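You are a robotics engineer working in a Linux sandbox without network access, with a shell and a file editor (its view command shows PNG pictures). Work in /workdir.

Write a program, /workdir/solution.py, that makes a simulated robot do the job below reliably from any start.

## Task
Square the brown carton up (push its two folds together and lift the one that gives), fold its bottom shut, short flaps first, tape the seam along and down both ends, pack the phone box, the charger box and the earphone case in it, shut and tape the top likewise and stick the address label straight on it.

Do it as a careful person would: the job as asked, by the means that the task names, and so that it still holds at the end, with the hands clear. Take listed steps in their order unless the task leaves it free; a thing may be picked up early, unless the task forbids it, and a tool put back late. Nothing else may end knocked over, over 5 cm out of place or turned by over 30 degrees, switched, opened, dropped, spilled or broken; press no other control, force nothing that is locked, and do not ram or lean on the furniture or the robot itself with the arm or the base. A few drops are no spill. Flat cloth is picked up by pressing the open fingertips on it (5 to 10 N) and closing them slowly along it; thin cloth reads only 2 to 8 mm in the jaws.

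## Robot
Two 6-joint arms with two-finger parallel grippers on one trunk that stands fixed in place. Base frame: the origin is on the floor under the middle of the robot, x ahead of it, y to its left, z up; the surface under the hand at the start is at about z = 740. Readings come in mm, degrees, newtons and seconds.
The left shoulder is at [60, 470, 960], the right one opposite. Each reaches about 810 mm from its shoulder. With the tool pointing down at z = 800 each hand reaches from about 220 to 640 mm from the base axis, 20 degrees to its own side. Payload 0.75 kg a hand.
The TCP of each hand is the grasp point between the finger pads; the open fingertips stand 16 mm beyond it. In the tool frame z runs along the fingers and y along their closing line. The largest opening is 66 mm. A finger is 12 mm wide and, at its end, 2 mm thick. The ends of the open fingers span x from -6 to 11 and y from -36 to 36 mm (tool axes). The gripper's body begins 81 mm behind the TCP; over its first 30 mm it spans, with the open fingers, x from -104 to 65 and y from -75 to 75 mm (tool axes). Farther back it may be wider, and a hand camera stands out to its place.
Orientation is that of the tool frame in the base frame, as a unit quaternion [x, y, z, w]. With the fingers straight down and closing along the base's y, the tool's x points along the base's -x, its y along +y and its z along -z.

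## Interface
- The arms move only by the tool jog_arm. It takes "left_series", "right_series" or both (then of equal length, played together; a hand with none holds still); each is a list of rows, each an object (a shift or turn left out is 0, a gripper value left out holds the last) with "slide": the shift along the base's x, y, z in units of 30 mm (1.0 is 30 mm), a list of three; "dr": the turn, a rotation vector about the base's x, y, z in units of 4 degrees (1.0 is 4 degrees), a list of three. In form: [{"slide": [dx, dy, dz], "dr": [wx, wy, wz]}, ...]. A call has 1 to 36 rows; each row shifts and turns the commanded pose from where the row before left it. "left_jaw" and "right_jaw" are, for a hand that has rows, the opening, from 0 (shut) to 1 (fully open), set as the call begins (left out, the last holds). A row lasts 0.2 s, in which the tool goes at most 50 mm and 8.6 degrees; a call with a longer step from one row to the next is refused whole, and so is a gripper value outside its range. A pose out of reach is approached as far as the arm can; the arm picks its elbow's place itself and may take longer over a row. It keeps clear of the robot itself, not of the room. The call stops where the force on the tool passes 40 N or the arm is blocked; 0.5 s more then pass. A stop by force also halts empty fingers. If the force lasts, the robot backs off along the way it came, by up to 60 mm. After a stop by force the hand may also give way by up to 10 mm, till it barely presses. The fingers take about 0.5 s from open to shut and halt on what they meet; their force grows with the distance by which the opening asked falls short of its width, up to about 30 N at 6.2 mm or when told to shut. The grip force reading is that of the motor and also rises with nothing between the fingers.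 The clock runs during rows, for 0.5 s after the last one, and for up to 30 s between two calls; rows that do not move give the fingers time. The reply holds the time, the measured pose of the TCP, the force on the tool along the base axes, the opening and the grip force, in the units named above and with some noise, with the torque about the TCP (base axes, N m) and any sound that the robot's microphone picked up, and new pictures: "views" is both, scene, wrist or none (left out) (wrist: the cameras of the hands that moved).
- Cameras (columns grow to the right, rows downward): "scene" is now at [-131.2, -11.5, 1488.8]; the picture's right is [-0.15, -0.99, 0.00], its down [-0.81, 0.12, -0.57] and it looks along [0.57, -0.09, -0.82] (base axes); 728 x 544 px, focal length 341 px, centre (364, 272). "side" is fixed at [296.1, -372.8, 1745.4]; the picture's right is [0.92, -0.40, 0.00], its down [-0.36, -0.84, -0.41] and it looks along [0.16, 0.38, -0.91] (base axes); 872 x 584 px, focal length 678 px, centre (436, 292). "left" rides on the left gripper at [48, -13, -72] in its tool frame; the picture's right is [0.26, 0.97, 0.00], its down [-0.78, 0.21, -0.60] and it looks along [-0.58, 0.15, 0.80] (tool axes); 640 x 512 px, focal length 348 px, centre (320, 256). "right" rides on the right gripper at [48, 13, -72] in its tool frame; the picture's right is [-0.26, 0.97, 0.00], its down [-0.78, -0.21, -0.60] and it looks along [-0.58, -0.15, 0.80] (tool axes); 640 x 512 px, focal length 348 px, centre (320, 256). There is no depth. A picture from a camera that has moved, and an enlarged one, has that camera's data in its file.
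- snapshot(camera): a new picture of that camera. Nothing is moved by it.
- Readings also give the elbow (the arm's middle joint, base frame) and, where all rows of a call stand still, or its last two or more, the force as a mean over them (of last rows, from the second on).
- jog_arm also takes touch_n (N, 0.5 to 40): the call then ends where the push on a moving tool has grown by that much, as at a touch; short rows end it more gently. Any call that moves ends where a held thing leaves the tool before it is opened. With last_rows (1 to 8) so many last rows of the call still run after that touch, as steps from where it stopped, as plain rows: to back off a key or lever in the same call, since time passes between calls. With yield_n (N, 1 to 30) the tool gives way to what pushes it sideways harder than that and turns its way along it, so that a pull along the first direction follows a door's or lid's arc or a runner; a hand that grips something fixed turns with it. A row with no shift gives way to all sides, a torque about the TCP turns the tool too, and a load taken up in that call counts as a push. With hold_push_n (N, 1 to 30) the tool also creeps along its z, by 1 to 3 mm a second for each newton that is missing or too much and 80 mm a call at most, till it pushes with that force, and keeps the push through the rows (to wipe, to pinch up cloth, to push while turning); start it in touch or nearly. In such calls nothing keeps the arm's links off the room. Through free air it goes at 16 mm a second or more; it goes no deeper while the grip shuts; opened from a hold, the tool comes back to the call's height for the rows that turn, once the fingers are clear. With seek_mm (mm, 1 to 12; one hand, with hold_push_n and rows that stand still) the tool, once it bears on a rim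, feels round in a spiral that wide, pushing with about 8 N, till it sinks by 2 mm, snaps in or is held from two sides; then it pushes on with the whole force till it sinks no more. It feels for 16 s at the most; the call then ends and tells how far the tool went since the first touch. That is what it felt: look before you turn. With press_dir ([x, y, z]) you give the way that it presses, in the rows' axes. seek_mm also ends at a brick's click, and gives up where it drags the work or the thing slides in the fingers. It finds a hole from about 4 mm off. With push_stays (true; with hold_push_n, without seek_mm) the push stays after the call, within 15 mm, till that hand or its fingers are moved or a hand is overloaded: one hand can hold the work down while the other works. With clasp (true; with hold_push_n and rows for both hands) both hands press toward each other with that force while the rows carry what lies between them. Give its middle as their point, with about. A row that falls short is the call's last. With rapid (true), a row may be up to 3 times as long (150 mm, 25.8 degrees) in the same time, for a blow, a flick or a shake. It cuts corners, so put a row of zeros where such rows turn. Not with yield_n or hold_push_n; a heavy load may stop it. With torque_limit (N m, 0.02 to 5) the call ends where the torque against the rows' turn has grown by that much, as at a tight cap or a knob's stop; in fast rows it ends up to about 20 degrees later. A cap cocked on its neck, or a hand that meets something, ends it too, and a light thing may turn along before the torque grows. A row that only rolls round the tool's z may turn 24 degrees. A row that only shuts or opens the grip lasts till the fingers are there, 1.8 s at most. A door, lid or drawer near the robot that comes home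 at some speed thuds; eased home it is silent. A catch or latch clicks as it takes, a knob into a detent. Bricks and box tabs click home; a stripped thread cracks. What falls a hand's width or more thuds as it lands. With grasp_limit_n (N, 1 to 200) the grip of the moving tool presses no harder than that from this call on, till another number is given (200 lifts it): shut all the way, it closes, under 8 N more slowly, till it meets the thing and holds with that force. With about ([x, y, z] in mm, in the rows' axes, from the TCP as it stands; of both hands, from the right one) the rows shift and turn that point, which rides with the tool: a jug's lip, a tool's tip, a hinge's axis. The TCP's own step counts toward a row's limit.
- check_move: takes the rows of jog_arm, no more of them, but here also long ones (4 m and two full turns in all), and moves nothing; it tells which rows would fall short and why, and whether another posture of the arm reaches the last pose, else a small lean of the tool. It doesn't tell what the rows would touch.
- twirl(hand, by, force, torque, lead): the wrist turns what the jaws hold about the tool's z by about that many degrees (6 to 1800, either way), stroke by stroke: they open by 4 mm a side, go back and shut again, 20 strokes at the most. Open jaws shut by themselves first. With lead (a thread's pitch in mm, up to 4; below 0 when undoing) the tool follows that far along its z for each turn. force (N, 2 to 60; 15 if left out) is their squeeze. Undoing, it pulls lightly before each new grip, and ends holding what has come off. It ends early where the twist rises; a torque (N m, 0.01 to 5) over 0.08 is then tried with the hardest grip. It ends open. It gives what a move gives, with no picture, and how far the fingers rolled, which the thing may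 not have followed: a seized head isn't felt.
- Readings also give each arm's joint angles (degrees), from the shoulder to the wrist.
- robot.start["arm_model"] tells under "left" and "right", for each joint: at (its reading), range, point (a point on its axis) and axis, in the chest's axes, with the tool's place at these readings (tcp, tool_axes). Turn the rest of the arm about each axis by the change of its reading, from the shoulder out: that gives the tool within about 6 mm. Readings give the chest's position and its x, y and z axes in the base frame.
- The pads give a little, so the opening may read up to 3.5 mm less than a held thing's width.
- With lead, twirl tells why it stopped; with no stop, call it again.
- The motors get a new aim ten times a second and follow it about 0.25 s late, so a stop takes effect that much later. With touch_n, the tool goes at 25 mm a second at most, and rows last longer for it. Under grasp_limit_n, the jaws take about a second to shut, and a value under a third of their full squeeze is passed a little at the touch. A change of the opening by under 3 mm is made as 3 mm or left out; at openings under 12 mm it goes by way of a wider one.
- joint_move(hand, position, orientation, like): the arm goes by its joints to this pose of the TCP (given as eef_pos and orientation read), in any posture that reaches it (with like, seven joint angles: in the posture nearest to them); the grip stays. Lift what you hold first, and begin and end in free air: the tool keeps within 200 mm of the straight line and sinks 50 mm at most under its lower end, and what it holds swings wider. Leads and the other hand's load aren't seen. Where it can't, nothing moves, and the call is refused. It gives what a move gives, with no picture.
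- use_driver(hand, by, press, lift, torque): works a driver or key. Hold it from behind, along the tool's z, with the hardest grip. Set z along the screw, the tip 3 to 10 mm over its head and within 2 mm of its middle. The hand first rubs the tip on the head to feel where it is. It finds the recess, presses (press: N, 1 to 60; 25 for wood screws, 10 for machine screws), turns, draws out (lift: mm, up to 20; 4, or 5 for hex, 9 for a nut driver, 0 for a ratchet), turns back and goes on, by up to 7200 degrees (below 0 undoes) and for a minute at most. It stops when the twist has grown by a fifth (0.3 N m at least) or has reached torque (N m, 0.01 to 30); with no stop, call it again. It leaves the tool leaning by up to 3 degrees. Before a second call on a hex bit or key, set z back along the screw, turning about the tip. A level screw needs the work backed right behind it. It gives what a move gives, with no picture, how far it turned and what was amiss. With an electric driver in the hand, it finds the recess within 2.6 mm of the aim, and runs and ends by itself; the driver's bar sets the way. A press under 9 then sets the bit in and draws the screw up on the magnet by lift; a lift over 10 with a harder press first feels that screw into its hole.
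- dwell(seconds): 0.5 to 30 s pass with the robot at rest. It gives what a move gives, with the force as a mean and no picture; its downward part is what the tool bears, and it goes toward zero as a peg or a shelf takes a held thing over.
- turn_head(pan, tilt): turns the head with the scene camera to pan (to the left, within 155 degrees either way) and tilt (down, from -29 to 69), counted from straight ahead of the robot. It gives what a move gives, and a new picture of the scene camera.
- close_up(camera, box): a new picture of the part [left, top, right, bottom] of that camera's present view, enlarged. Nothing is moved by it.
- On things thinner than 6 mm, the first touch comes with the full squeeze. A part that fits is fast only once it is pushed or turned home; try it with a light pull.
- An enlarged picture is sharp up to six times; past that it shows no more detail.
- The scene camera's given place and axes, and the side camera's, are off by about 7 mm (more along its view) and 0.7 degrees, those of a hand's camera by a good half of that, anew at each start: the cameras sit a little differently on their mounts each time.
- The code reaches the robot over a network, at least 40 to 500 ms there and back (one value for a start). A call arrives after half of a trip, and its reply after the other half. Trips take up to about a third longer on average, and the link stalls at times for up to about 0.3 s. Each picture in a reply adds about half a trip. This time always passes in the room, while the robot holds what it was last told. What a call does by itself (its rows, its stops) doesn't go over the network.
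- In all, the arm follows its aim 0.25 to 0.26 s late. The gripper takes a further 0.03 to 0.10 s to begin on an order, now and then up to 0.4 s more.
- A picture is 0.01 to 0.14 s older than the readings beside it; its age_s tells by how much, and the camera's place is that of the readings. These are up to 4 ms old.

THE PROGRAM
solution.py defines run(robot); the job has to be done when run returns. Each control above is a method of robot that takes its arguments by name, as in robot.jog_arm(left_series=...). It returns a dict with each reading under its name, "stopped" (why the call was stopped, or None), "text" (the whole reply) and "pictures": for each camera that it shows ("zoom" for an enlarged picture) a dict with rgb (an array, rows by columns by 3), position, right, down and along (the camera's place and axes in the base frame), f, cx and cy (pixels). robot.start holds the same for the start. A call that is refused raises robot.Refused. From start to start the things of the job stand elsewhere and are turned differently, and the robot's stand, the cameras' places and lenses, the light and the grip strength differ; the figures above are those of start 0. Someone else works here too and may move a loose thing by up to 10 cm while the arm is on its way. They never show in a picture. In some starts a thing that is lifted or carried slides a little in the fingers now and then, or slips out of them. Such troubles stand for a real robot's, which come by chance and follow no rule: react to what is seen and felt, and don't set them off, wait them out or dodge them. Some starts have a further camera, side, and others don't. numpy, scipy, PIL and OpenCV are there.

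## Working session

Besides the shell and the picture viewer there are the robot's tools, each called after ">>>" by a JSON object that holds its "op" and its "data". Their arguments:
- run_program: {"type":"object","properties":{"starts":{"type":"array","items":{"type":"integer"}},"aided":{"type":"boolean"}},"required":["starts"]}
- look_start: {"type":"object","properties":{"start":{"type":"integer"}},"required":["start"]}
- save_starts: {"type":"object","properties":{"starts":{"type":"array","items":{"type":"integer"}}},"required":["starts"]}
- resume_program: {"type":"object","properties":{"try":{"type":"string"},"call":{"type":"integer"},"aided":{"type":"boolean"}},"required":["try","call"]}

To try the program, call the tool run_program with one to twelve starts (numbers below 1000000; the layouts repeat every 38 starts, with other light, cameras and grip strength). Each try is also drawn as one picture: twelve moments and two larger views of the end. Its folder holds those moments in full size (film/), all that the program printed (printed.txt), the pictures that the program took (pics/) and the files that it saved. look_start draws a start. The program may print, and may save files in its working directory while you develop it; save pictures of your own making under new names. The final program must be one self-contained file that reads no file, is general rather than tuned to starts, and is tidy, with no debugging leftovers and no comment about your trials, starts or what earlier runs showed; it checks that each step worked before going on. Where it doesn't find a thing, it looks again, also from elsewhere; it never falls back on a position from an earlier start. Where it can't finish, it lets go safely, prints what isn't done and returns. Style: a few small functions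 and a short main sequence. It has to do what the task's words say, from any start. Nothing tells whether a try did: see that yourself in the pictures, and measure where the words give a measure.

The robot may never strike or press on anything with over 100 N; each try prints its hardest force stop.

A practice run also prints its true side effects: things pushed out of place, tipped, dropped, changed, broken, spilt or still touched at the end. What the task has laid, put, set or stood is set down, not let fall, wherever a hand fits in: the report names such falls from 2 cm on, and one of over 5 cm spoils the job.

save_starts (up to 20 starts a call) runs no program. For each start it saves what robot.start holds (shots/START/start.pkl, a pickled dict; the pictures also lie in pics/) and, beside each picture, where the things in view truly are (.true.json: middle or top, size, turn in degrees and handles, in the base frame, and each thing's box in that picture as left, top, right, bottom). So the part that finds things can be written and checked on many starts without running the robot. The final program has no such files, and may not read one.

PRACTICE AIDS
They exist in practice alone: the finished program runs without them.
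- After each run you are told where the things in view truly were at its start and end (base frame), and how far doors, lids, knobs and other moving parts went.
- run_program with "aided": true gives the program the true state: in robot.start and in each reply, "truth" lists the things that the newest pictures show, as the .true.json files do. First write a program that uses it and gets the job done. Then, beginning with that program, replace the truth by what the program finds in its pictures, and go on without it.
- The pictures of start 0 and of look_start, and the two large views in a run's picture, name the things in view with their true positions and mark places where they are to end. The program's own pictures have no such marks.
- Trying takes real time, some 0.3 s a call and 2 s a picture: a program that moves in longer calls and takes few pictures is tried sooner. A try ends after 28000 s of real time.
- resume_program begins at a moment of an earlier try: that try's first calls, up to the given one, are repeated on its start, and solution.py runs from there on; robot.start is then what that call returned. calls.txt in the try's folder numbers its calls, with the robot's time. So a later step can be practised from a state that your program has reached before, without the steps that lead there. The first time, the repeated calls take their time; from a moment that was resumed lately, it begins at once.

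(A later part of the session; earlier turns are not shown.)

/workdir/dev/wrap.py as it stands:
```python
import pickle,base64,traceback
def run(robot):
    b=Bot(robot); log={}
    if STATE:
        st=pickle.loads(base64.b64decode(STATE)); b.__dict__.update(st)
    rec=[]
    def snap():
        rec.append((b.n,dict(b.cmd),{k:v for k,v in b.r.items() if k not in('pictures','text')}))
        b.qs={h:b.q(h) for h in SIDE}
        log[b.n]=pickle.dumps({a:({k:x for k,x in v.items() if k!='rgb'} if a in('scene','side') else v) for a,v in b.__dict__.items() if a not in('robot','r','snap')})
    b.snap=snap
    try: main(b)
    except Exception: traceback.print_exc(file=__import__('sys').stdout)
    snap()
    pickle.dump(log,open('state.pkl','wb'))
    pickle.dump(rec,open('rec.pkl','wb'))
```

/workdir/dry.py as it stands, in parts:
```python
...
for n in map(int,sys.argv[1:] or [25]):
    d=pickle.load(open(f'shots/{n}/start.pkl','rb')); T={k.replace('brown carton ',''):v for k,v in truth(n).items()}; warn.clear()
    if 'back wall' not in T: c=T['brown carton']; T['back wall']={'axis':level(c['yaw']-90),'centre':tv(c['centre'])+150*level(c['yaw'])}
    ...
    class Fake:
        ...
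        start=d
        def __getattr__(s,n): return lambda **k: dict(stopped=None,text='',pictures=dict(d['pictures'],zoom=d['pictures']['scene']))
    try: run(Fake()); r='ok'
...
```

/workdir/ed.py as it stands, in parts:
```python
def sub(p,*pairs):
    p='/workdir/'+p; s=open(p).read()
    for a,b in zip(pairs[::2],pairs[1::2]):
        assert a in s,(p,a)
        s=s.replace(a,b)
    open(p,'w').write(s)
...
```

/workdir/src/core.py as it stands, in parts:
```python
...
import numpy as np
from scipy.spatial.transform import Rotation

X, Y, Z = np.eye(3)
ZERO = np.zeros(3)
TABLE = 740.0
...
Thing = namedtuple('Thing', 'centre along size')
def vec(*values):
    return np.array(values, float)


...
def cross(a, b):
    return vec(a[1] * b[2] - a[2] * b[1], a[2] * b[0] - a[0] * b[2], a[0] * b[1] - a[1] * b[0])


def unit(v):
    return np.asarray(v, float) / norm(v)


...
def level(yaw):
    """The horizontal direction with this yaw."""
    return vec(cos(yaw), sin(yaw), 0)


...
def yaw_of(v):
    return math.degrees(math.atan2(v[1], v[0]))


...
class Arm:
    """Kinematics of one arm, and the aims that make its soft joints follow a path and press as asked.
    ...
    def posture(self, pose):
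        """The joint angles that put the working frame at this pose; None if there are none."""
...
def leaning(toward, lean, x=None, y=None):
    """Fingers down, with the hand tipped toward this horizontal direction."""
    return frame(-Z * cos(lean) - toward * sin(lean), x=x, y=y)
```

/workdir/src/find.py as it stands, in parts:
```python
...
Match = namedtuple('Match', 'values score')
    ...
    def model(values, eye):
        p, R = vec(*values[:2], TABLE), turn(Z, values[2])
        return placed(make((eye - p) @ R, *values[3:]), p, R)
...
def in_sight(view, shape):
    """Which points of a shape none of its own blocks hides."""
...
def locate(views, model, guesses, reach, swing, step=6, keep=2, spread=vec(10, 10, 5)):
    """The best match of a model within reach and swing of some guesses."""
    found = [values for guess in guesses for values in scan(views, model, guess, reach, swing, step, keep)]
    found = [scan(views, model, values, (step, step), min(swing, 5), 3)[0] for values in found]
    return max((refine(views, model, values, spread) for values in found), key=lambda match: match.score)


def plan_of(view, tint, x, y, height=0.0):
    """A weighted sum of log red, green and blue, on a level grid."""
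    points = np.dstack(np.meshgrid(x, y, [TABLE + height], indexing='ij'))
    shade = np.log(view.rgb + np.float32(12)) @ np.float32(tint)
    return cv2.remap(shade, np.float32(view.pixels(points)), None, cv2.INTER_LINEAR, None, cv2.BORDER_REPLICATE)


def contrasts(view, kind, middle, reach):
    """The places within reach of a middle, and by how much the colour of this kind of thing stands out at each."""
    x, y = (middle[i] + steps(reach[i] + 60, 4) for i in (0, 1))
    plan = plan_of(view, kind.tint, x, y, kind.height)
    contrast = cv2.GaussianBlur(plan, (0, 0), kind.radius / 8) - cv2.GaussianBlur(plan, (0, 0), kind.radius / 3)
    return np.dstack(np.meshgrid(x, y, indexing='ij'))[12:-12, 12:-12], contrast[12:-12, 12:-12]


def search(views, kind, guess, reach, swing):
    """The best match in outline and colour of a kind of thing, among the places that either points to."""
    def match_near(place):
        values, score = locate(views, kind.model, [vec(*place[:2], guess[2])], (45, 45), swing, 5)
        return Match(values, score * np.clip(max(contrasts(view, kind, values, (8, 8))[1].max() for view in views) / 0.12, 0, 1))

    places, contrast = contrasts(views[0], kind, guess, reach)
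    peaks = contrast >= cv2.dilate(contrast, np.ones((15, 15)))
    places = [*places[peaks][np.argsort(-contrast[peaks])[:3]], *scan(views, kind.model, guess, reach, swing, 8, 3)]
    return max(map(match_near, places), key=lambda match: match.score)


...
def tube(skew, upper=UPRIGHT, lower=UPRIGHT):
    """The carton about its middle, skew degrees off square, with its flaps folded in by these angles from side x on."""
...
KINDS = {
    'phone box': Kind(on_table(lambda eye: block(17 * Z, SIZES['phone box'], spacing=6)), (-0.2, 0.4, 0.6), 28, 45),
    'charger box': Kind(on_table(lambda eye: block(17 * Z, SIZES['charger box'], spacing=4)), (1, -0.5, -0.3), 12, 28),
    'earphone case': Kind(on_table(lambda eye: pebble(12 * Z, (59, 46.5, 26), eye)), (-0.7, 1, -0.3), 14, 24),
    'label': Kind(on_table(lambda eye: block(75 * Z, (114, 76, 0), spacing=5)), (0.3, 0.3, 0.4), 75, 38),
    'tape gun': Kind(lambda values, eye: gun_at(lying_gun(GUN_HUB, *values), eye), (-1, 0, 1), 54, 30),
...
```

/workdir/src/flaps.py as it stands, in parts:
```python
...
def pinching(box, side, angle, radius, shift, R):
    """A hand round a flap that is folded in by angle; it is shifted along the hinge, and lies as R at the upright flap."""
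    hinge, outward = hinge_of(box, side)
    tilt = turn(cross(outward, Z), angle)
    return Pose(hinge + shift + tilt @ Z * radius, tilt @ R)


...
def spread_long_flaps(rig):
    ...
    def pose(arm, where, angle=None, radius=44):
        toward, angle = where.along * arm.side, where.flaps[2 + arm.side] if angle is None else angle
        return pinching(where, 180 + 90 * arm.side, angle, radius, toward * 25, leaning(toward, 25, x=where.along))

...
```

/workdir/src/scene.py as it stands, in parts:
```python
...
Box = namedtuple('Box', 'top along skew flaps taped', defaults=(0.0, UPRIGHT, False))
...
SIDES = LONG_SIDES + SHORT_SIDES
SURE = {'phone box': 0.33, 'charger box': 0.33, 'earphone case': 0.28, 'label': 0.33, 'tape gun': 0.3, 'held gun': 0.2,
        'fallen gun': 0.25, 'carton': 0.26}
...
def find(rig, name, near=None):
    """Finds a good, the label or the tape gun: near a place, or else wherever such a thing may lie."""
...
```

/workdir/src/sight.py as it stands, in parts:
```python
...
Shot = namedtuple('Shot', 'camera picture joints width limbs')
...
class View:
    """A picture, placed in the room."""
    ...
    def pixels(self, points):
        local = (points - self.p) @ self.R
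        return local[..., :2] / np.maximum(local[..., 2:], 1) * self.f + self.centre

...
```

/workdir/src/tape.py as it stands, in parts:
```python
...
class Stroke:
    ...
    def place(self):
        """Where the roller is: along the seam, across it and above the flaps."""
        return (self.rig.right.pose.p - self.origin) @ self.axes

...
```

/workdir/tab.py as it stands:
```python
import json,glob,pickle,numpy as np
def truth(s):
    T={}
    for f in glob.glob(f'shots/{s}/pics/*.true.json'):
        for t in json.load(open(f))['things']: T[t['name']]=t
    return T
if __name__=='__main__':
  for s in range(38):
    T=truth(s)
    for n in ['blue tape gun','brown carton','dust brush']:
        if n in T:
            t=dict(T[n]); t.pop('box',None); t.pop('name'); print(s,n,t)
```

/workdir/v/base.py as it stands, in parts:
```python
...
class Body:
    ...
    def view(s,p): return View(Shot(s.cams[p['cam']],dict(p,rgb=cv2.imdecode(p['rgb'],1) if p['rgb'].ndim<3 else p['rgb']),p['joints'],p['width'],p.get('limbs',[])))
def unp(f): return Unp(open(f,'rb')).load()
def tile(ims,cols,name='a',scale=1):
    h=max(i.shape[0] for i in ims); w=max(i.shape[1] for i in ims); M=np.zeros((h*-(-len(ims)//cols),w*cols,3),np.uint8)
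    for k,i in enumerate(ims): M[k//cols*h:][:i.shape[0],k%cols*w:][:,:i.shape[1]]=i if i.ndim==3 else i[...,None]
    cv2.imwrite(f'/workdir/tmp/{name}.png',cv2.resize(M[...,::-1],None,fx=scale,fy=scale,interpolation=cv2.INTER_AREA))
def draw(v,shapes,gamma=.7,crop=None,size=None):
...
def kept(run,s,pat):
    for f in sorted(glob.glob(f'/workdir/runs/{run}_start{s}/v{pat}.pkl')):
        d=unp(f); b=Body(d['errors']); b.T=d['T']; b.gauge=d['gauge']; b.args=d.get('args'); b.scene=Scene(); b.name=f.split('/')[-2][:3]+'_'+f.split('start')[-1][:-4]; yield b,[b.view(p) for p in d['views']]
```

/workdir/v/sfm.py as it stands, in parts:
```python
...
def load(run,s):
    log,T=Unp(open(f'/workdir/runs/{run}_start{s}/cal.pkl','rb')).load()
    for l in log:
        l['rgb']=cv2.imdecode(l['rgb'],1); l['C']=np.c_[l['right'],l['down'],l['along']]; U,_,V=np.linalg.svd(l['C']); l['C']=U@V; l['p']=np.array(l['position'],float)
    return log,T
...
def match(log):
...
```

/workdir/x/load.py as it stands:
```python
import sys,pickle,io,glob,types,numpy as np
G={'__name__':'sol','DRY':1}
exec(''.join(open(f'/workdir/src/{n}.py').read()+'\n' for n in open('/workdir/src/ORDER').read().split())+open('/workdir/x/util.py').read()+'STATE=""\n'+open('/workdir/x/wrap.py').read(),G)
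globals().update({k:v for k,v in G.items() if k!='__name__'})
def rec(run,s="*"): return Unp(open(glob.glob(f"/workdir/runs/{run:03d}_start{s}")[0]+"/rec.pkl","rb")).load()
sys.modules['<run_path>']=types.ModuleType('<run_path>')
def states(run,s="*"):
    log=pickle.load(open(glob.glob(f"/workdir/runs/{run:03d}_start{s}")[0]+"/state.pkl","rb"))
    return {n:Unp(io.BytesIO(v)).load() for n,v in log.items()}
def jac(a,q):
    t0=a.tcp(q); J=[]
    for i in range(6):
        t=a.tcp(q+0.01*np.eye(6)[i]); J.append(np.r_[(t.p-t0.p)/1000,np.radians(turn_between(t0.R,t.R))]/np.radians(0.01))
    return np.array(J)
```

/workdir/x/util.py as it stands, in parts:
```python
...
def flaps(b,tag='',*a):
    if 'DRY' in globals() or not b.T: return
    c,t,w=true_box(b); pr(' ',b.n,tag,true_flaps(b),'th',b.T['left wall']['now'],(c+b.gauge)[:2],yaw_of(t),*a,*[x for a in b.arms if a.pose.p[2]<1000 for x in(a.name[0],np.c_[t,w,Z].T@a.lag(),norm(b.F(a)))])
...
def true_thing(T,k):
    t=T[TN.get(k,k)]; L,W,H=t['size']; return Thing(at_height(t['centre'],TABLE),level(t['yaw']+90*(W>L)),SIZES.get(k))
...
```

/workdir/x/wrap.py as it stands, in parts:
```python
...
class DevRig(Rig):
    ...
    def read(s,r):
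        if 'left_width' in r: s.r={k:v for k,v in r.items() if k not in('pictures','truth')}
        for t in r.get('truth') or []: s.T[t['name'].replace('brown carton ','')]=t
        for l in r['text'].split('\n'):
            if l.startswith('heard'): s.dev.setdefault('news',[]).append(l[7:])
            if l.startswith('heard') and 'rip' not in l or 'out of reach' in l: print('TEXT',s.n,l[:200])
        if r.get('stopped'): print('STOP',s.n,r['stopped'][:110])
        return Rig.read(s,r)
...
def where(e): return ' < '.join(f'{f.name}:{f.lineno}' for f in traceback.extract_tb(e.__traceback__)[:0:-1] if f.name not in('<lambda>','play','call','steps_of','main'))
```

```bash
cd /workdir && cat v/base.py; ls runs/135_start11/*.pkl | sed 's/.*\///' | tr '\n' ' ' | cut -c1-900; echo; ls runs/135_start13/*.pkl | sed 's/.*\///' | tr '\n' ' ' | cut -c1-900
```

```text
exec(open('/workdir/x/load.py').read())
import json,time
np.set_printoptions(precision=2)
class Body:
    def __init__(s,errors=None):
        s.left,s.right=s.arms=Arm('left'),Arm('right'); s.head=Camera('scene'); s.cams={c.name:c for c in(s.head,s.left.camera,s.right.camera)}
        for a in s.arms: a.joints=a.goal=np.zeros(6); a.width=66
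        for k,e in (errors or {}).items():
            s.cams[k].errors=e
            if s.cams[k].arm: s.cams[k].arm.offsets=e[6:]
    def view(s,p): return View(Shot(s.cams[p['cam']],dict(p,rgb=cv2.imdecode(p['rgb'],1) if p['rgb'].ndim<3 else p['rgb']),p['joints'],p['width'],p.get('limbs',[])))
def unp(f): return Unp(open(f,'rb')).load()
def tile(ims,cols,name='a',scale=1):
    h=max(i.shape[0] for i in ims); w=max(i.shape[1] for i in ims); M=np.zeros((h*-(-len(ims)//cols),w*cols,3),np.uint8)
    for k,i in enumerate(ims): M[k//cols*h:][:i.shape[0],k%cols*w:][:,:i.shape[1]]=i if i.ndim==3 else i[...,None]
    cv2.imwrite(f'/workdir/tmp/{name}.png',cv2.resize(M[...,::-1],None,fx=scale,fy=scale,interpolation=cv2.INTER_AREA))
def draw(v,shapes,gamma=.7,crop=None,size=None):
    im=(255*(v.rgb/255.)**gamma).astype(np.uint8); k=1; o=np.zeros(2)
    if crop is not None:
        c=v.pixels(crop[0]); h=crop[1]*v.f/norm(crop[0]-v.p); k=size/2/h; o=size/2-k*c
        im=cv2.warpAffine(im,np.c_[np.eye(2)*k,o],(size,size),flags=cv2.INTER_CUBIC)
    for sh,col in zip(shapes,[(255,0,0),(0,255,255),(255,0,255),(0,255,0),(255,255,0),(0,0,255)]*3):
        if not isinstance(sh,Shape): sh=sh[0](sh[1],v.p)
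        for u in v.pixels(sh.points[in_sight(v,sh)])*k+o:
            if abs(u).max()<3000: cv2.circle(im,tuple((u*16).round().astype(int)),16,col,-1,cv2.LINE_AA,4)
    return im
def survey_of(run,s):
    d=unp(f'/workdir/runs/{run}_start{s}/cal.pkl'); b=Body(d['errors']); return b,[b.view(p) for p in d['survey']],d['T']

def kept(run,s,pat):
    for f in sorted(glob.glob(f'/workdir/runs/{run}_start{s}/v{pat}.pkl')):
        d=unp(f); b=Body(d['errors']); b.T=d['T']; b.gauge=d['gauge']; b.args=d.get('args'); b.scene=Scene(); b.name=f.split('/')[-2][:3]+'_'+f.split('start')[-1][:-4]; yield b,[b.view(p) for p in d['views']]
rec.pkl state.pkl v056_tape.pkl v059_cearp.pkl v064_cearp.pkl v116_tube.pkl v130_box.pkl v141_box.pkl v153_box.pkl v169_box.pkl v181_box.pkl v190_box.pkl v201_box.pkl v212_box.pkl v214_ctape.pkl v229_gun.pkl v269_fallen.pkl v270_box.pkl v271_tape.pkl v273_tape.pkl v276_tape.pkl v289_box.pkl v312_box.pkl v315_cphon.pkl v318_cphon.pkl v328_box.pkl v336_box.pkl v337_in.pkl v340_cchar.pkl v343_cchar.pkl v351_box.pkl v361_box.pkl v362_in.pkl v363_earp.pkl v365_cearp.pkl v370_cearp.pkl v381_box.pkl v382_earp.pkl v384_cearp.pkl v389_cearp.pkl v392_box.pkl v393_earp.pkl v395_cearp.pkl v398_cearp.pkl v409_box.pkl v410_earp.pkl v412_cearp.pkl v415_cearp.pkl v418_box.pkl v419_earp.pkl v421_cearp.pkl v425_cearp.pkl v428_box.pkl v429_earp.pkl v431_cearp.pkl v436_cearp.pkl v439_box.pkl v443_box.pkl v444_earp.pkl v446_cearp.pkl v449_cearp.pkl v452_box.pkl v453_earp.pkl v455_cearp.pkl v460_cearp.pkl v46

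rec.pkl state.pkl v054_earp.pkl v056_tape.pkl v059_cphon.pkl v064_cphon.pkl v080_phon.pkl v116_tube.pkl v131_box.pkl v143_box.pkl v155_box.pkl v170_box.pkl v181_box.pkl v190_box.pkl v201_box.pkl v211_box.pkl v213_ctape.pkl v229_gun.pkl v273_fallen.pkl v274_box.pkl v275_tape.pkl v277_tape.pkl v280_tape.pkl v282_tape.pkl v295_box.pkl v319_box.pkl v320_phon.pkl v322_cphon.pkl v327_cphon.pkl v330_box.pkl v331_phon.pkl v333_cphon.pkl v338_cphon.pkl v341_box.pkl v342_phon.pkl v344_cphon.pkl v349_cphon.pkl v352_box.pkl v353_phon.pkl v355_cphon.pkl v360_cphon.pkl v363_box.pkl v368_phon.pkl v370_cearp.pkl v375_cearp.pkl v397_phon.pkl v401_box.pkl v406_phon.pkl v411_phon.pkl v416_phon.pkl v421_phon.pkl v426_phon.pkl v431_phon.pkl v435_box.pkl v440_phon.pkl v445_phon.pkl v450_phon.pkl v455_phon.pkl v460_phon.pkl v465_phon.pkl v469_box.pkl v474_phon.pkl v479_phon.pkl v484_phon.pkl v489_phon.pkl v494
```

```bash
cd /workdir && cat > tmp/a.py <<'E'
exec(open('v/base.py').read())
ims=[]
for s,k,pats in((11,'earphone case',['363_earp','365_cearp','370_cearp','389_cearp']),(13,'phone box',['320_phon','322_cphon','368_phon','080_phon'])):
    for p in pats:
        for b,vs in kept(135,s,p):
            t=true_thing(b.T,k); print(s,p,t.centre,yaw_of(t.along),b.gauge)
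            ims.append(draw(vs[-1],[(KINDS[k].model,vec(*(t.centre+b.gauge)[:2],yaw_of(t.along)))],crop=(t.centre+15*Z,110 if s==11 else 300),size=400))
tile(ims,4)
E
python3 tmp/a.py
```

```text
11 363_earp [451. 104. 740.] 131.0 [ 4.49 -3.47  0.  ]
11 365_cearp [451. 104. 740.] 131.0 [ 4.49 -3.47  0.  ]
11 370_cearp [451. 104. 740.] 131.0 [ 4.49 -3.47  0.  ]
11 389_cearp [458. 108. 740.] 129.0 [ 4.49 -3.47  0.  ]
13 320_phon [ 574. -190.  740.] 90.0 [ 1.03 -3.18  0.  ]
13 322_cphon [ 574. -190.  740.] 90.0 [ 1.03 -3.18  0.  ]
13 368_phon [ 574. -190.  740.] 90.0 [ 1.03 -3.18  0.  ]
13 080_phon [ 574. -190.  740.] 90.0 [ 1.03 -3.18  0.  ]
```

View /workdir/tmp/a.png

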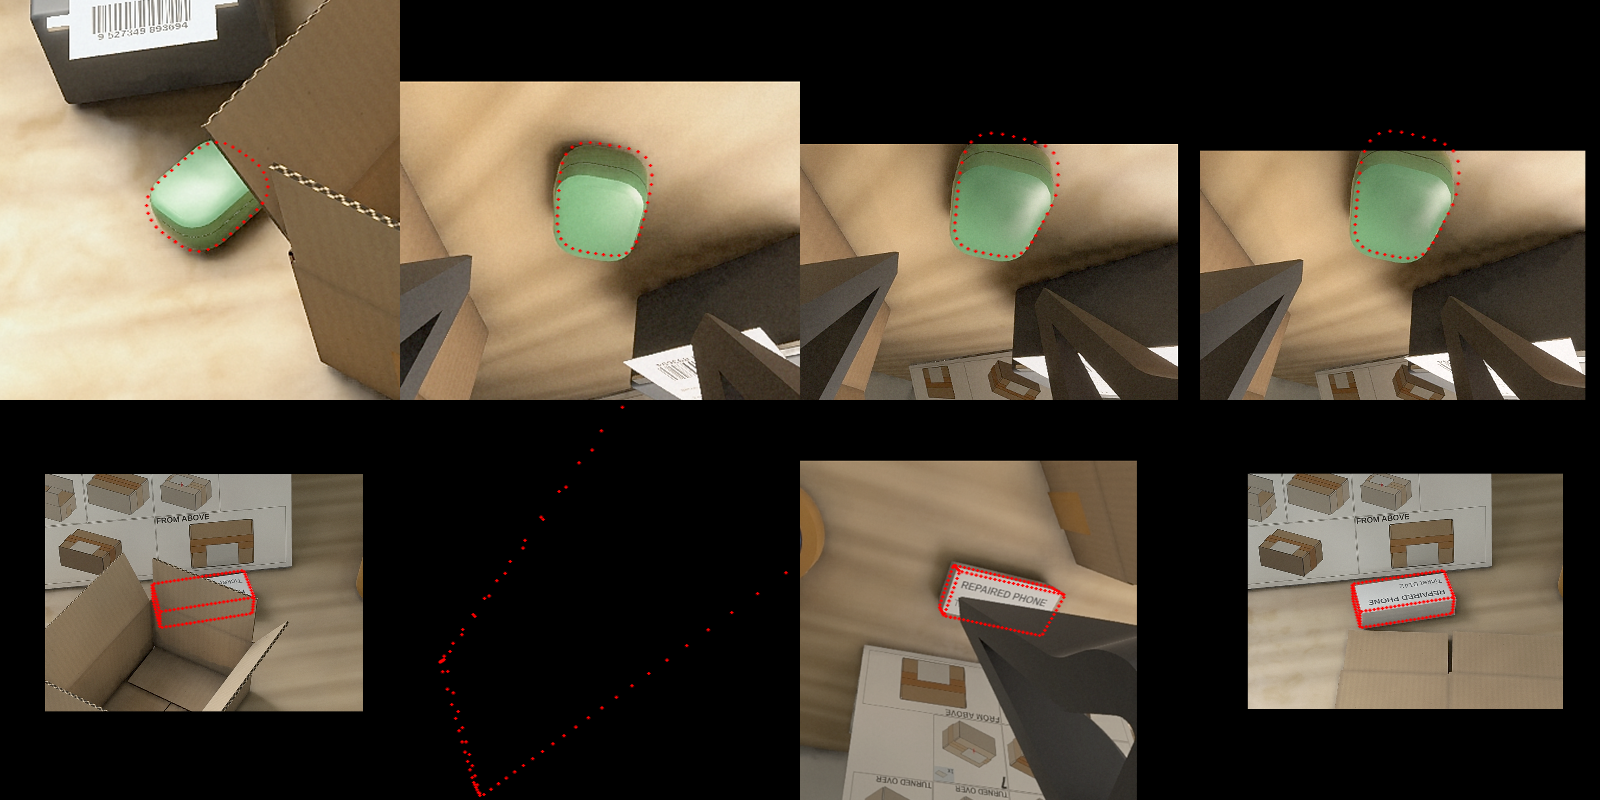

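```bash
cd /workdir && cat > tmp/a.py <<'E'
exec(open('v/base.py').read())
from tab import truth
import re
ims=[]; rows=[]
for n in range(38):
    d=pickle.load(open(f'shots/{n}/start.pkl','rb')); T=truth(n)
    b=Body(); p=d['pictures']['scene']; v=View(Shot(b.head,p,None,None,[]))
    x,y=np.arange(900,180,-4),np.arange(400,-700,-4)
    pts=np.dstack(np.meshgrid(x,y,[TABLE],indexing='ij')); im=cv2.remap((255*(v.rgb/255.)**.7).astype(np.uint8),np.float32(v.pixels(pts)),None,cv2.INTER_LINEAR)
    for xx in (600,700): im[(900-xx)//4,::3]=(255,0,0)
    cv2.putText(im,str(n),(2,172),0,.5,(255,255,0),1); ims.append(im)
    rows.append([T[k]['centre'][:2] for k in('phone box','charger box','earphone case')])
rows=np.array(rows); print(rows.max(0),rows.min(0)); print(np.sort(rows[:,:,0].ravel())[-12:])
tile(ims,6)
S={}
for f in glob.glob('runs/1[2-3][0-9]_start*/log.txt'):
    for l in open(f):
        m=re.match(r'\d+ confirm (\w+) \w (\w+) \[(.*)\] (-?\d+)',l)
        if m: e=np.array(m[3].split(),float); S.setdefault((m[1],bool(abs(e[:2]).max()<12 and abs(e[2])<10),m[2]),[]).append(int(m[4]))
for k in sorted(S): print(k,len(S[k]),sorted(S[k])[:14],sorted(S[k])[-5:])
E
python3 tmp/a.py
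```

```text
[[431. 214.]
 [591. 250.]
 [635. 250.]] [[290. -26.]
 [349. -89.]
 [297. -78.]]
[534. 539. 555. 563. 571. 591. 592. 599. 604. 607. 611. 635.]
('char', False, 'False') 2 [7, 8] [7, 8]
('char', True, 'True') 100 [23, 25, 29, 30, 32, 32, 33, 34, 34, 34, 34, 35, 35, 36] [58, 59, 59, 59, 60]
('earp', False, 'False') 17 [3, 5, 5, 6, 13, 14, 15, 15, 16, 17, 17, 17, 18, 18] [18, 18, 18, 18, 19]
('earp', False, 'True') 19 [20, 21, 21, 23, 24, 26, 27, 29, 29, 30, 30, 30, 30, 30] [31, 31, 31, 31, 32]
('earp', True, 'True') 95 [32, 34, 35, 36, 36, 38, 38, 38, 38, 38, 39, 39, 39, 39] [53, 53, 54, 54, 56]
('labe', True, 'True') 16 [32, 33, 37, 37, 38, 41, 42, 43, 43, 44, 45, 48, 48, 57] [48, 48, 57, 59, 59]
('phon', False, 'False') 5 [7, 11, 17, 20, 22] [7, 11, 17, 20, 22]
('phon', False, 'True') 5 [24, 25, 25, 26, 27] [24, 25, 25, 26, 27]
('phon', True, 'True') 92 [29, 29, 30, 30, 32, 32, 33, 33, 33, 34, 35, 35, 35, 37] [57, 60, 60, 61, 62]
('tape', False, 'False') 1 [12] [12]
('tape', False, 'True') 5 [39, 41, 41, 41, 42] [39, 41, 41, 41, 42]
('tape', True, 'True') 64 [26, 27, 28, 28, 28, 30, 31, 32, 32, 34, 35, 36, 37, 38] [45, 46, 46, 46, 47]
```

View /workdir/tmp/a.png

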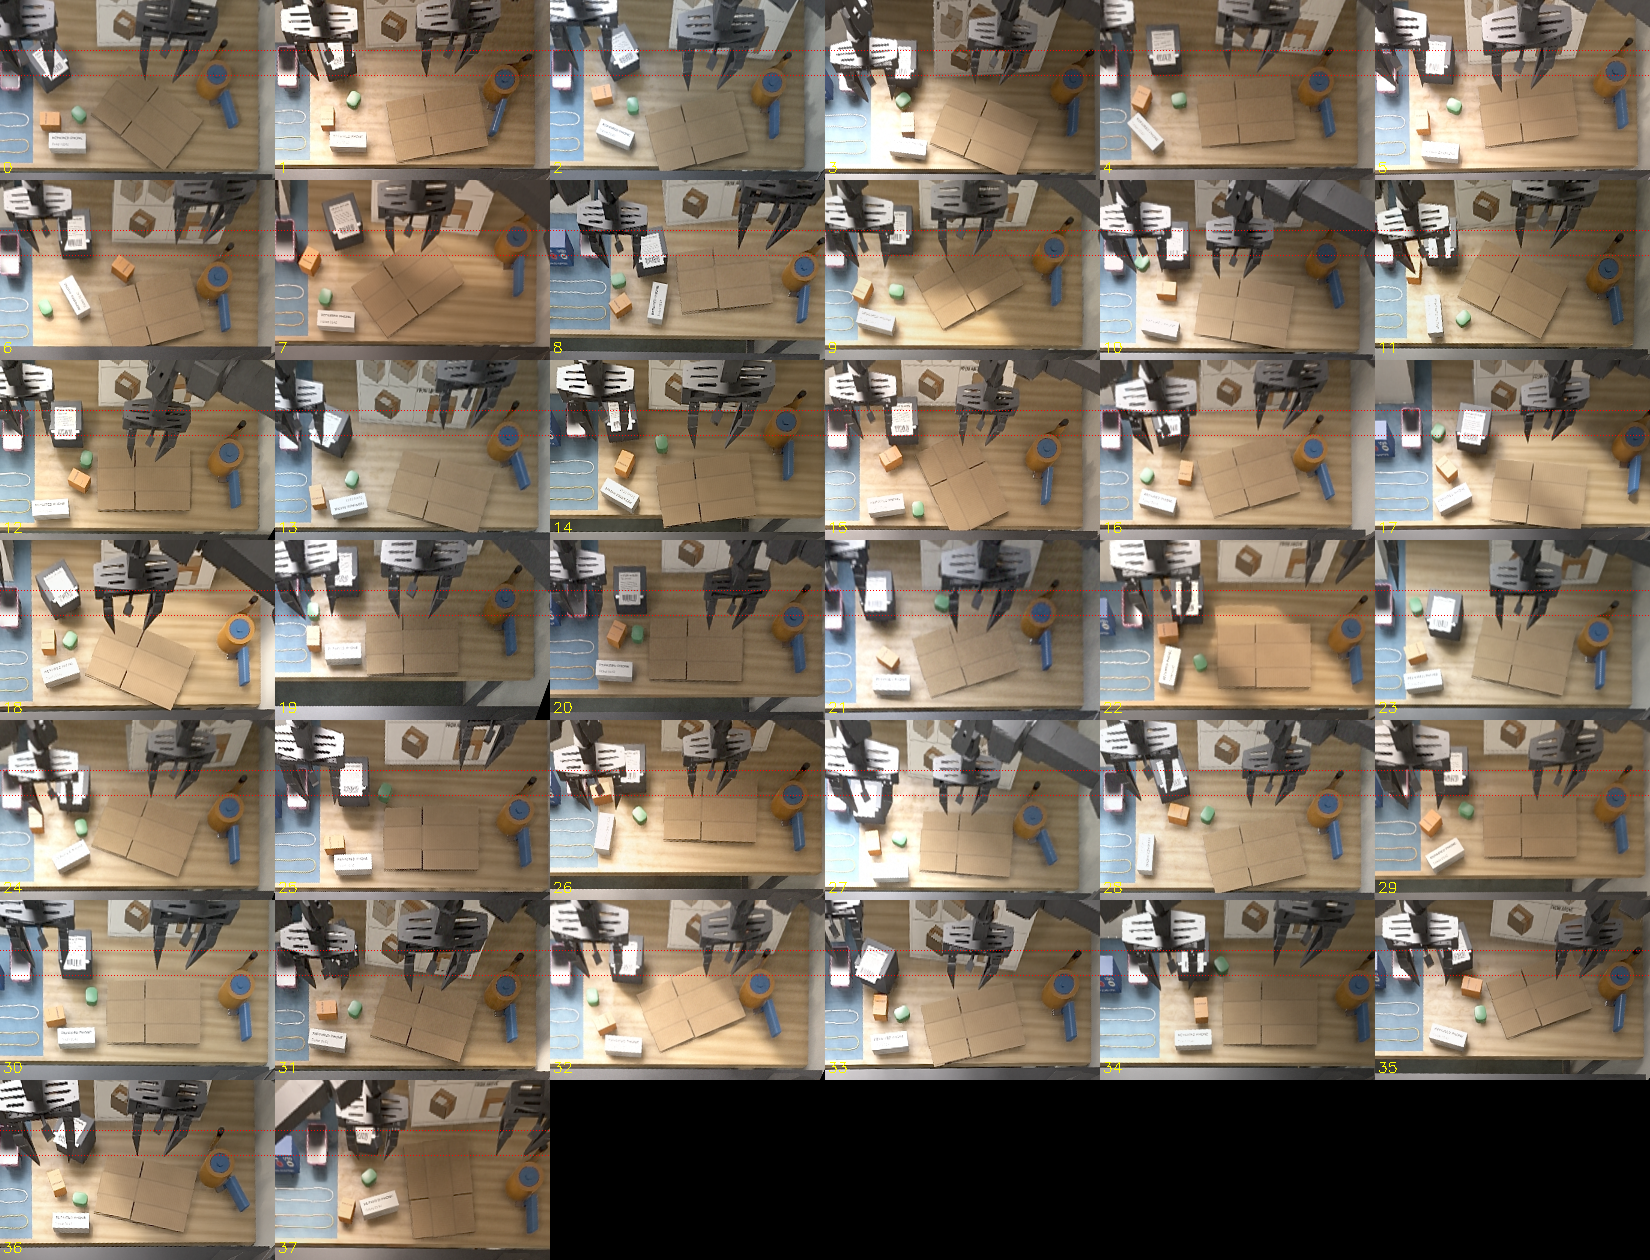

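```bash
cd /workdir && grep -H -E '^STOP|^RETRY' runs/1[23][0-9]_start*/log.txt | sed 's/runs\///; s/\/log.txt//' | cut -c1-150 | tail -50; cat > tmp/a.py <<'E'
exec(open('v/base.py').read())
a=Arm('right')
for x in (371,403):
  for yaw in (50,63,75,100,125,137,145):
    box=Box(vec(x,-102,838),level(yaw)); out=[]
    for flip in (1,-1):
        for ang,rad in((0,115),(0,44),(-62,44),(-15,135)):
            t=-box.along; q=a.posture(pinching(box,90,ang,rad,t*25,leaning(t,25,x=box.along*flip)))
            out.append('      -      ' if q is None else f'{q[3]:4.0f}/{q[4]:3.0f}/{q[5]:4.0f}')
        out.append('|')
    print(x,yaw,*out)
E
python3 tmp/a.py; grep -h -A8 'turn it over' runs/13[45]_start*/log.txt | grep ' box ' | cut -c1-40
```

```text
125_start35:RETRY 546 the charger box is nowhere to be seen make_sure:950 < find:958 < _find:2114 < pack:1382
125_start35:RETRY 558 the charger box is nowhere to be seen make_sure:950 < find:958 < _find:2114 < pack:1382
125_start8:RETRY 201 the flat carton does not slide line_flat_up:1162 < square_up:1169
125_start8:RETRY 271 the flat carton does not slide line_flat_up:1162 < square_up:1169
127_start1:RETRY 249 the right hand cannot reach [ 405. -479.  848.] solve:207 < route:336 < swing:351 < take_gun:1734 < tape_seam:1936 < seal:1989
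127_start1:RETRY 280 the right hand cannot reach [ 406. -479.  848.] solve:207 < route:336 < swing:351 < take_gun:1734 < tape_seam:1936 < seal:1989
127_start1:RETRY 311 the right hand cannot reach [ 405. -479.  848.] solve:207 < route:336 < swing:351 < take_gun:1734 < tape_seam:1936 < seal:1989
127_start1:RETRY 339 the right hand cannot reach [ 406. -479.  848.] solve:207 < route:336 < swing:351 < take_gun:1734 < tape_seam:1936 < seal:1989
127_start12:STOP 504 stopped in row 8 (left hand): the force on the tool passed its limit at 40 N (the readings are from after the 
127_start12:RETRY 504 stopped in row 8 (left hand): the force on the tool passed i move:329 < hold_shut:1638 < seal:1988
127_start12:RETRY 537 the left hand cannot reach [390. -98. 849.] solve:207 < move:327 < hold_shut:1638 < seal:1988
127_start12:RETRY 557 the left hand cannot reach [ 328. -133.  919.] solve:207 < route:336 < swing:351 < press_on:1629 < hold_shut:1639 < seal:1988
127_start12:RETRY 576 the left hand cannot reach [ 328. -134.  919.] solve:207 < route:336 < swing:351 < press_on:1629 < hold_shut:1639 < seal:1988
127_start19:STOP 466 stopped in row 6 (right hand): the force on the tool passed its limit at 40 N (the readings are from after the
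127_start19:RETRY 466 stopped in row 6 (right hand): the force on the tool passed  move:329 < hold_shut:1641 < seal:1988
127_start19:RETRY 479 the carton is nowhere to be seen make_sure:982 < find_box:1069 < look_again:2138
127_start19:RETRY 490 the carton is nowhere to be seen make_sure:982 < find_box:1069 < look_again:2138
127_start19:RETRY 501 the carton is nowhere to be seen make_sure:982 < find_box:1069 < look_again:2138
127_start3:STOP 76 stopped in row 4 (left hand): the held thing left the tool; the commanded pose is now the measured one
127_start3:STOP 498 stopped in row 8 (right hand): the held thing left the tool; the commanded pose is now the measured one
127_start3:RETRY 498 something slipped out of a hand move:329 < take_gun:1740 < tape_seam:1936 < seal:1989
127_start3:STOP 515 stopped in row 8 (right hand): the arm was blocked; the commanded pose is now the measured one
127_start3:RETRY 515 stopped in row 8 (right hand): the arm was blocked; the comm move:329 < hoist_home:1800 < bring_gun_home:1812 < look_again:2144
127_start3:RETRY 552 the tape gun has fallen out of reach hoist_home:1793 < bring_gun_home:1812 < look_again:2144
127_start3:RETRY 557 the tape gun has fallen out of reach hoist_home:1793 < bring_gun_home:1812 < look_again:2144
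127_start35:STOP 390 stopped in row 4 (left hand): the held thing left the tool; the commanded pose is now the measured one
129_start1:STOP 271 stopped in row 17 (right hand): the force on the tool passed its limit at 40 N (the readings are from after th
134_start1:STOP 97 stopped in row 4 (left hand): the held thing left the tool; the commanded pose is now the measured one
134_start1:RETRY 652 the tape gun is not in the hand sight_gun:1932 < tape_seam:2026 < seal:2081
134_start12:RETRY 420 the earphone case is out of reach pack_good:1494
134_start34:STOP 377 stopped in row 1 (left hand): the force on the tool passed its limit at 42 N (the readings are from after the 
134_start34:RETRY 377 stopped in row 1 (left hand): the force on the tool passed i settle:387 < reach:391 < spread_long_flaps:1708 < pack_good:1489
134_start34:RETRY 390 the carton is nowhere to be seen make_sure:992 < find_box:1083 < find_carton:2230 < look_again:2239
134_start34:RETRY 401 the carton is nowhere to be seen make_sure:992 < find_box:1083 < find_carton:2230 < look_again:2239
134_start34:RETRY 412 the carton is nowhere to be seen make_sure:992 < find_box:1083 < find_carton:2230 < look_again:2239
134_start7:RETRY 519 the tape gun is not in the hand sight_gun:1932 < tape_seam:2026 < seal:2081
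135_start11:RETRY 439 the earphone case cannot be picked up pack_good:1501
135_start11:RETRY 499 the earphone case cannot be picked up pack_good:1501
135_start11:RETRY 565 the earphone case cannot be picked up pack_good:1501
135_start11:RETRY 599 the earphone case cannot be picked up pack_good:1501
135_start13:RETRY 397 the phone box cannot be picked up pack_good:1501
135_start13:RETRY 431 the phone box cannot be picked up pack_good:1501
135_start13:RETRY 465 the phone box cannot be picked up pack_good:1501
135_start13:RETRY 499 the phone box cannot be picked up pack_good:1501
135_start14:STOP 389 stopped in row 4 (left hand): the held thing left the tool; the commanded pose is now the measured one
135_start34:STOP 398 stopped in row 4 (left hand): the held thing left the tool; the commanded pose is now the measured one
135_start6:RETRY 330 the right hand cannot reach [287. -91. 953.] solve:207 < route:336 < swing:351 < spread_long_flaps:1709 < pack_good:1492
135_start6:RETRY 334 the right hand cannot reach [287. -91. 953.] solve:207 < route:336 < swing:351 < spread_long_flaps:1709 < pack_good:1492
135_start6:RETRY 338 the right hand cannot reach [287. -91. 953.] solve:207 < route:336 < swing:351 < spread_long_flaps:1709 < pack_good:1492
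135_start6:RETRY 342 the right hand cannot reach [287. -91. 953.] solve:207 < route:336 < swing:351 < spread_long_flaps:1709 < pack_good:1492
371 50   -7/ 46/-165   -9/ 33/-162  -64/ 81/-126  -27/ 58/-148 |   -7/ 46/  15   -9/ 33/  18  -64/ 81/  54  -27/ 58/  32 |
371 63    3/ 44/ 173    4/ 31/ 171  -74/ 70/-119  -23/ 49/-163 |    3/ 44/  -7    4/ 31/  -9  -74/ 70/  61  -23/ 49/  17 |
371 75   13/ 46/ 151   17/ 33/ 146  -88/ 62/-111       -       |   13/ 46/ -29   17/ 33/ -34  -88/ 62/  69  -15/ 43/  -2 |
371 100   25/ 57/ 112   30/ 45/ 104 -134/ 53/ -90   13/ 42/ 122 |   25/ 57/ -68   30/ 45/ -76 -134/ 53/  90   13/ 42/ -58 |
371 125   26/ 72/  83   29/ 61/  76  151/ 54/ -71   30/ 57/  74 |   26/ 72/ -97   29/ 61/-104  151/ 54/ 109   30/ 57/-106 |
371 137   25/ 80/  71   26/ 69/  66  118/ 56/ -61   31/ 66/  59 |   25/ 80/-109   26/ 69/-114  118/ 56/ 119   31/ 66/-121 |
371 145   23/ 85/  64   24/ 74/  59  101/ 59/ -55   31/ 72/  50 |   23/ 85/-116   24/ 74/-121  101/ 59/ 125   31/ 72/-130 |
403 50   -4/ 46/-170   -6/ 34/-169  -67/ 78/-127  -26/ 57/-153 |   -4/ 46/  10   -6/ 34/  11  -67/ 78/  53  -26/ 57/  27 |
403 63    6/ 45/ 167    7/ 33/ 165  -78/ 67/-120  -21/ 48/-169 |    6/ 45/ -13    7/ 33/ -15  -78/ 67/  60  -21/ 48/  11 |
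403 75   14/ 48/ 146   19/ 35/ 141  -92/ 59/-112  -12/ 42/ 171 |   14/ 48/ -34   19/ 35/ -39  -92/ 59/  68  -12/ 42/  -9 |
403 100   25/ 59/ 109   29/ 48/ 102 -143/ 50/ -89   16/ 43/ 115 |   25/ 59/ -71   29/ 48/ -78 -143/ 50/  91   16/ 43/ -65 |
403 125   26/ 75/  81   28/ 64/  75  144/ 52/ -67   30/ 59/  71 |   26/ 75/ -99   28/ 64/-105  144/ 52/ 113   30/ 59/-109 |
403 137   24/ 83/  70   25/ 72/  65  113/ 55/ -57   31/ 68/  57 |   24/ 83/-110   25/ 72/-115  113/ 55/ 123   31/ 68/-123 |
403 145   23/ 88/  63   23/ 77/  59   98/ 59/ -50   30/ 74/  49 |   23/ 88/-117   23/ 77/-121   98/ 59/ 130   30/ 74/-131 |
391 box [372 -100] 70 2 [0 -1 0 1] 36 e 
== 391 pack the phone box 1035s
327 box [366 -110] 64 2 [0 -1 0 2] 42 e 
== 327 pack the phone box 806s
282 box [411 -101] 66 2 [0 0 -1 1] 35 e 
== 282 pack the phone box 740s
303 box [376 -104] 64 3 [1 -1 -1 2] 38 e
== 303 pack the phone box 783s
351 box [373 -107] 68 2 [1 0 0 1] 38 e [
== 351 pack the phone box 846s
363 box [378 -99] 64 2 [-1 -1 2 41] 33 e
== 363 pack the phone box 925s
295 box [373 -112] 65 2 [1 -1 0 2] 43 e 
== 295 pack the phone box 707s
295 box [379 -97] 63 2 [1 -1 0 3] 41 e [
== 295 pack the phone box 760s
309 box [376 -109] 63 3 [2 -2 -1 3] 39 e
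== 309 pack the phone box 761s
290 box [377 -109] 65 2 [1 0 0 -2] 38 e 
== 290 pack the phone box 797s
289 box [378 -98] 66 3 [2 -1 -1 0] 41 e 
== 289 pack the phone box 731s
295 box [375 -101] 63 2 [1 -1 -1 0] 37 e
== 295 pack the phone box 768s
355 box [380 -111] 68 0 [-1 0 1 1] 34 e 
== 355 pack the phone box 938s
360 box [384 -93] 65 2 [-1 -1 0 0] 31 e 
== 360 pack the phone box 923s
330 box [371 -102] 63 3 [0 -1 -1 0] 33 e
== 330 pack the phone box 855s
285 box [377 -110] 62 2 [0 -1 0 -1] 33 e
== 285 pack the phone box 804s
```

```bash
cd /workdir
ls runs/135_start13/pics | head -40 | tr '\n' ' '; cat runs/135_start13/calls.txt | sed -n 48,56p | cut -c1-120; cat x/load.py
```

```text
000_left.json 000_left.png 000_right.json 000_right.png 000_scene.json 000_scene.png 000_side.json 000_side.png 002_scene.json 002_scene.png 003_zoom.json 003_zoom.png 004_zoom.json 004_zoom.png 005_zoom.json 005_zoom.png 009_left.json 009_left.png 012_left.json 012_left.png 014_left.json 014_left.png 016_left.json 016_left.png 019_left.json 019_left.png 021_left.json 021_left.png 024_left.json 024_left.png 027_left.json 027_left.png 029_left.json 029_left.png 032_left.json 032_left.png 037_right.json 037_right.png 039_right.json 039_right.png 48 91.6 s snapshot
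49 94.0 s jog_arm
50 104.8 s jog_arm
51 105.0 s snapshot
52 105.4 s close_up
53 110.0 s close_up
54 113.3 s close_up
55 115.8 s close_up
56 119.0 s close_up
import sys,pickle,io,glob,types,numpy as np
G={'__name__':'sol','DRY':1}
exec(''.join(open(f'/workdir/src/{n}.py').read()+'\n' for n in open('/workdir/src/ORDER').read().split())+open('/workdir/x/util.py').read()+'STATE=""\n'+open('/workdir/x/wrap.py').read(),G)
globals().update({k:v for k,v in G.items() if k!='__name__'})
def rec(run,s="*"): return Unp(open(glob.glob(f"/workdir/runs/{run:03d}_start{s}")[0]+"/rec.pkl","rb")).load()
sys.modules['<run_path>']=types.ModuleType('<run_path>')
def states(run,s="*"):
    log=pickle.load(open(glob.glob(f"/workdir/runs/{run:03d}_start{s}")[0]+"/state.pkl","rb"))
    return {n:Unp(io.BytesIO(v)).load() for n,v in log.items()}
def jac(a,q):
    t0=a.tcp(q); J=[]
    for i in range(6):
        t=a.tcp(q+0.01*np.eye(6)[i]); J.append(np.r_[(t.p-t0.p)/1000,np.radians(turn_between(t0.R,t.R))]/np.radians(0.01))
    return np.array(J)
```

```bash
cd /workdir && cat > tmp/e.py <<'E'
from ed import *
sub('src/core.py','from scipy.spatial.transform import Rotation\n','from scipy.spatial.transform import Rotation\nfrom scipy.stats import siegelslopes\n')
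sub('src/flaps.py','leaning(toward, 25, x=where.along))','leaning(toward, 25, x=toward))')
sub('src/find.py','''def search(views, kind, guess, reach, swing):
    """The best match in outline and colour of a kind of thing, among the places that either points to."""
    def match_near(place):
        values, score = locate(views, kind.model, [vec(*place[:2], guess[2])], (45, 45), swing, 5)
        return Match(values, score * np.clip(max(contrasts(view, kind, values, (8, 8))[1].max() for view in views) / 0.12, 0, 1))
''','''def exposed(view, shape, screens):
    """Whether these blocks leave nearly all of a shape open to a view."""
    return len(in_sight(view, shape._replace(blocks=screens))) > 0.85 * len(shape.points)


def search(views, kind, guess, reach, swing, screens=()):
    """The best match in outline and colour of a kind of thing, among the places that either points to and no screen hides."""
    def match_near(place):
        values, score = locate(views, kind.model, [vec(*place[:2], guess[2])], (45, 45), swing, 5)
        colours = [contrasts(view, kind, values, (8, 8))[1].max() for view in views if exposed(view, kind.model(values, view.p), screens)]
        return Match(values, score * np.clip(max(colours, default=0) / 0.12, 0, 1))
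''')
open('src/find.py','a').write('''

def placard_in(view):
    """The room that the placard at the back takes up, from the line at which the wood ends before it."""
    x, y = np.arange(560, 860, 4), np.arange(-340, -100, 8)
    redness = plan_of(view, (1, 0, -1), x, y)
    falls = redness[:-3] - redness[3:]
    slope, start = siegelslopes(x[(falls > 0.7 * falls.max(0)).argmax(0)] + 4, y + 230)
    return Thing(vec(start, -230, TABLE) + 200 * unit((1, -slope, 0)), unit((1, -slope, 0)), (400, 520, 100))
''')
E
PYTHONPATH=. python3 tmp/e.py; cat > tmp/a.py <<'E'
exec(open('v/base.py').read())
import re
ims=[]; seen={}
for d in sorted(glob.glob('runs/1[23][0-9]_start*'))[::-1]:
    s=int(d.split('start')[1])
    fs=[f for f in sorted(glob.glob(d+'/pics/0[3-9]*_scene.png'))]
    if s in seen or not fs or not os.path.exists(d+'/log.txt') or '== 0 ' not in open(d+'/log.txt').read(): continue
    p=json.load(open(fs[0][:-3]+'json')); seen[s]=1
    if len(seen)==1: print(p)
    pk=sorted(glob.glob(d+'/v*box.pkl')+glob.glob(d+'/v*tube.pkl'))
    if not pk: continue
    u=unp(pk[0]); b=Body(u['errors']); st=states(int(d[5:8]),s); w=st[max(st)]['head'].whole.picture
    v=View(Shot(b.head,dict(w,rgb=cv2.imread(fs[0])[...,::-1].copy()),None,None,[]))
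    t=placard_in(v); foot=t.centre-200*t.along; print(s,foot[0].round(),round(yaw_of(t.along)),end='; ')
    x,y=np.arange(900,500,-3),np.arange(200,-600,-3)
    pts=np.dstack(np.meshgrid(x,y,[TABLE],indexing='ij')); im=cv2.remap((255*(v.rgb/255.)**.7).astype(np.uint8),np.float32(v.pixels(pts)),None,cv2.INTER_LINEAR)
    a,c=[foot+cross(Z,t.along)*k for k in(-260,260)]
    cv2.line(im,*[(int((200-p[1])/3),int((900-p[0])/3)) for p in(a,c)],(255,0,0),1)
    cv2.putText(im,str(s),(2,128),0,.5,(255,255,0),1); ims.append(im)
tile(ims,5)
E
sed -i '1a import os' tmp/a.py; python3 tmp/a.py
```

```text
{'position': [-128.4, -15.3, 1493.0], 'right': [-0.1906, -0.9817, 0.0], 'down': [-0.7739, 0.1503, -0.6152], 'along': [0.6039, -0.1173, -0.7884], 'f': 368.8, 'cx': 364.0, 'cy': 272.0, 'age_s': 0.048}
9 708.0 2; 6 624.0 0; 34 740.0 0; 14 704.0 -2; 13 640.0 0; 11 755.0 34; 10 724.0 0; 0 724.0 0; 7 670.0 -7; 36 732.0 0; 3 615.0 2; 22 716.0 0; 19 828.0 0; 12 724.0 0; 1 730.0 14; 5 656.0 0; 35 758.0 -7; 28 708.0 0; 2 696.0 -7; 8 749.0 5; 4 693.0 -6; 
```

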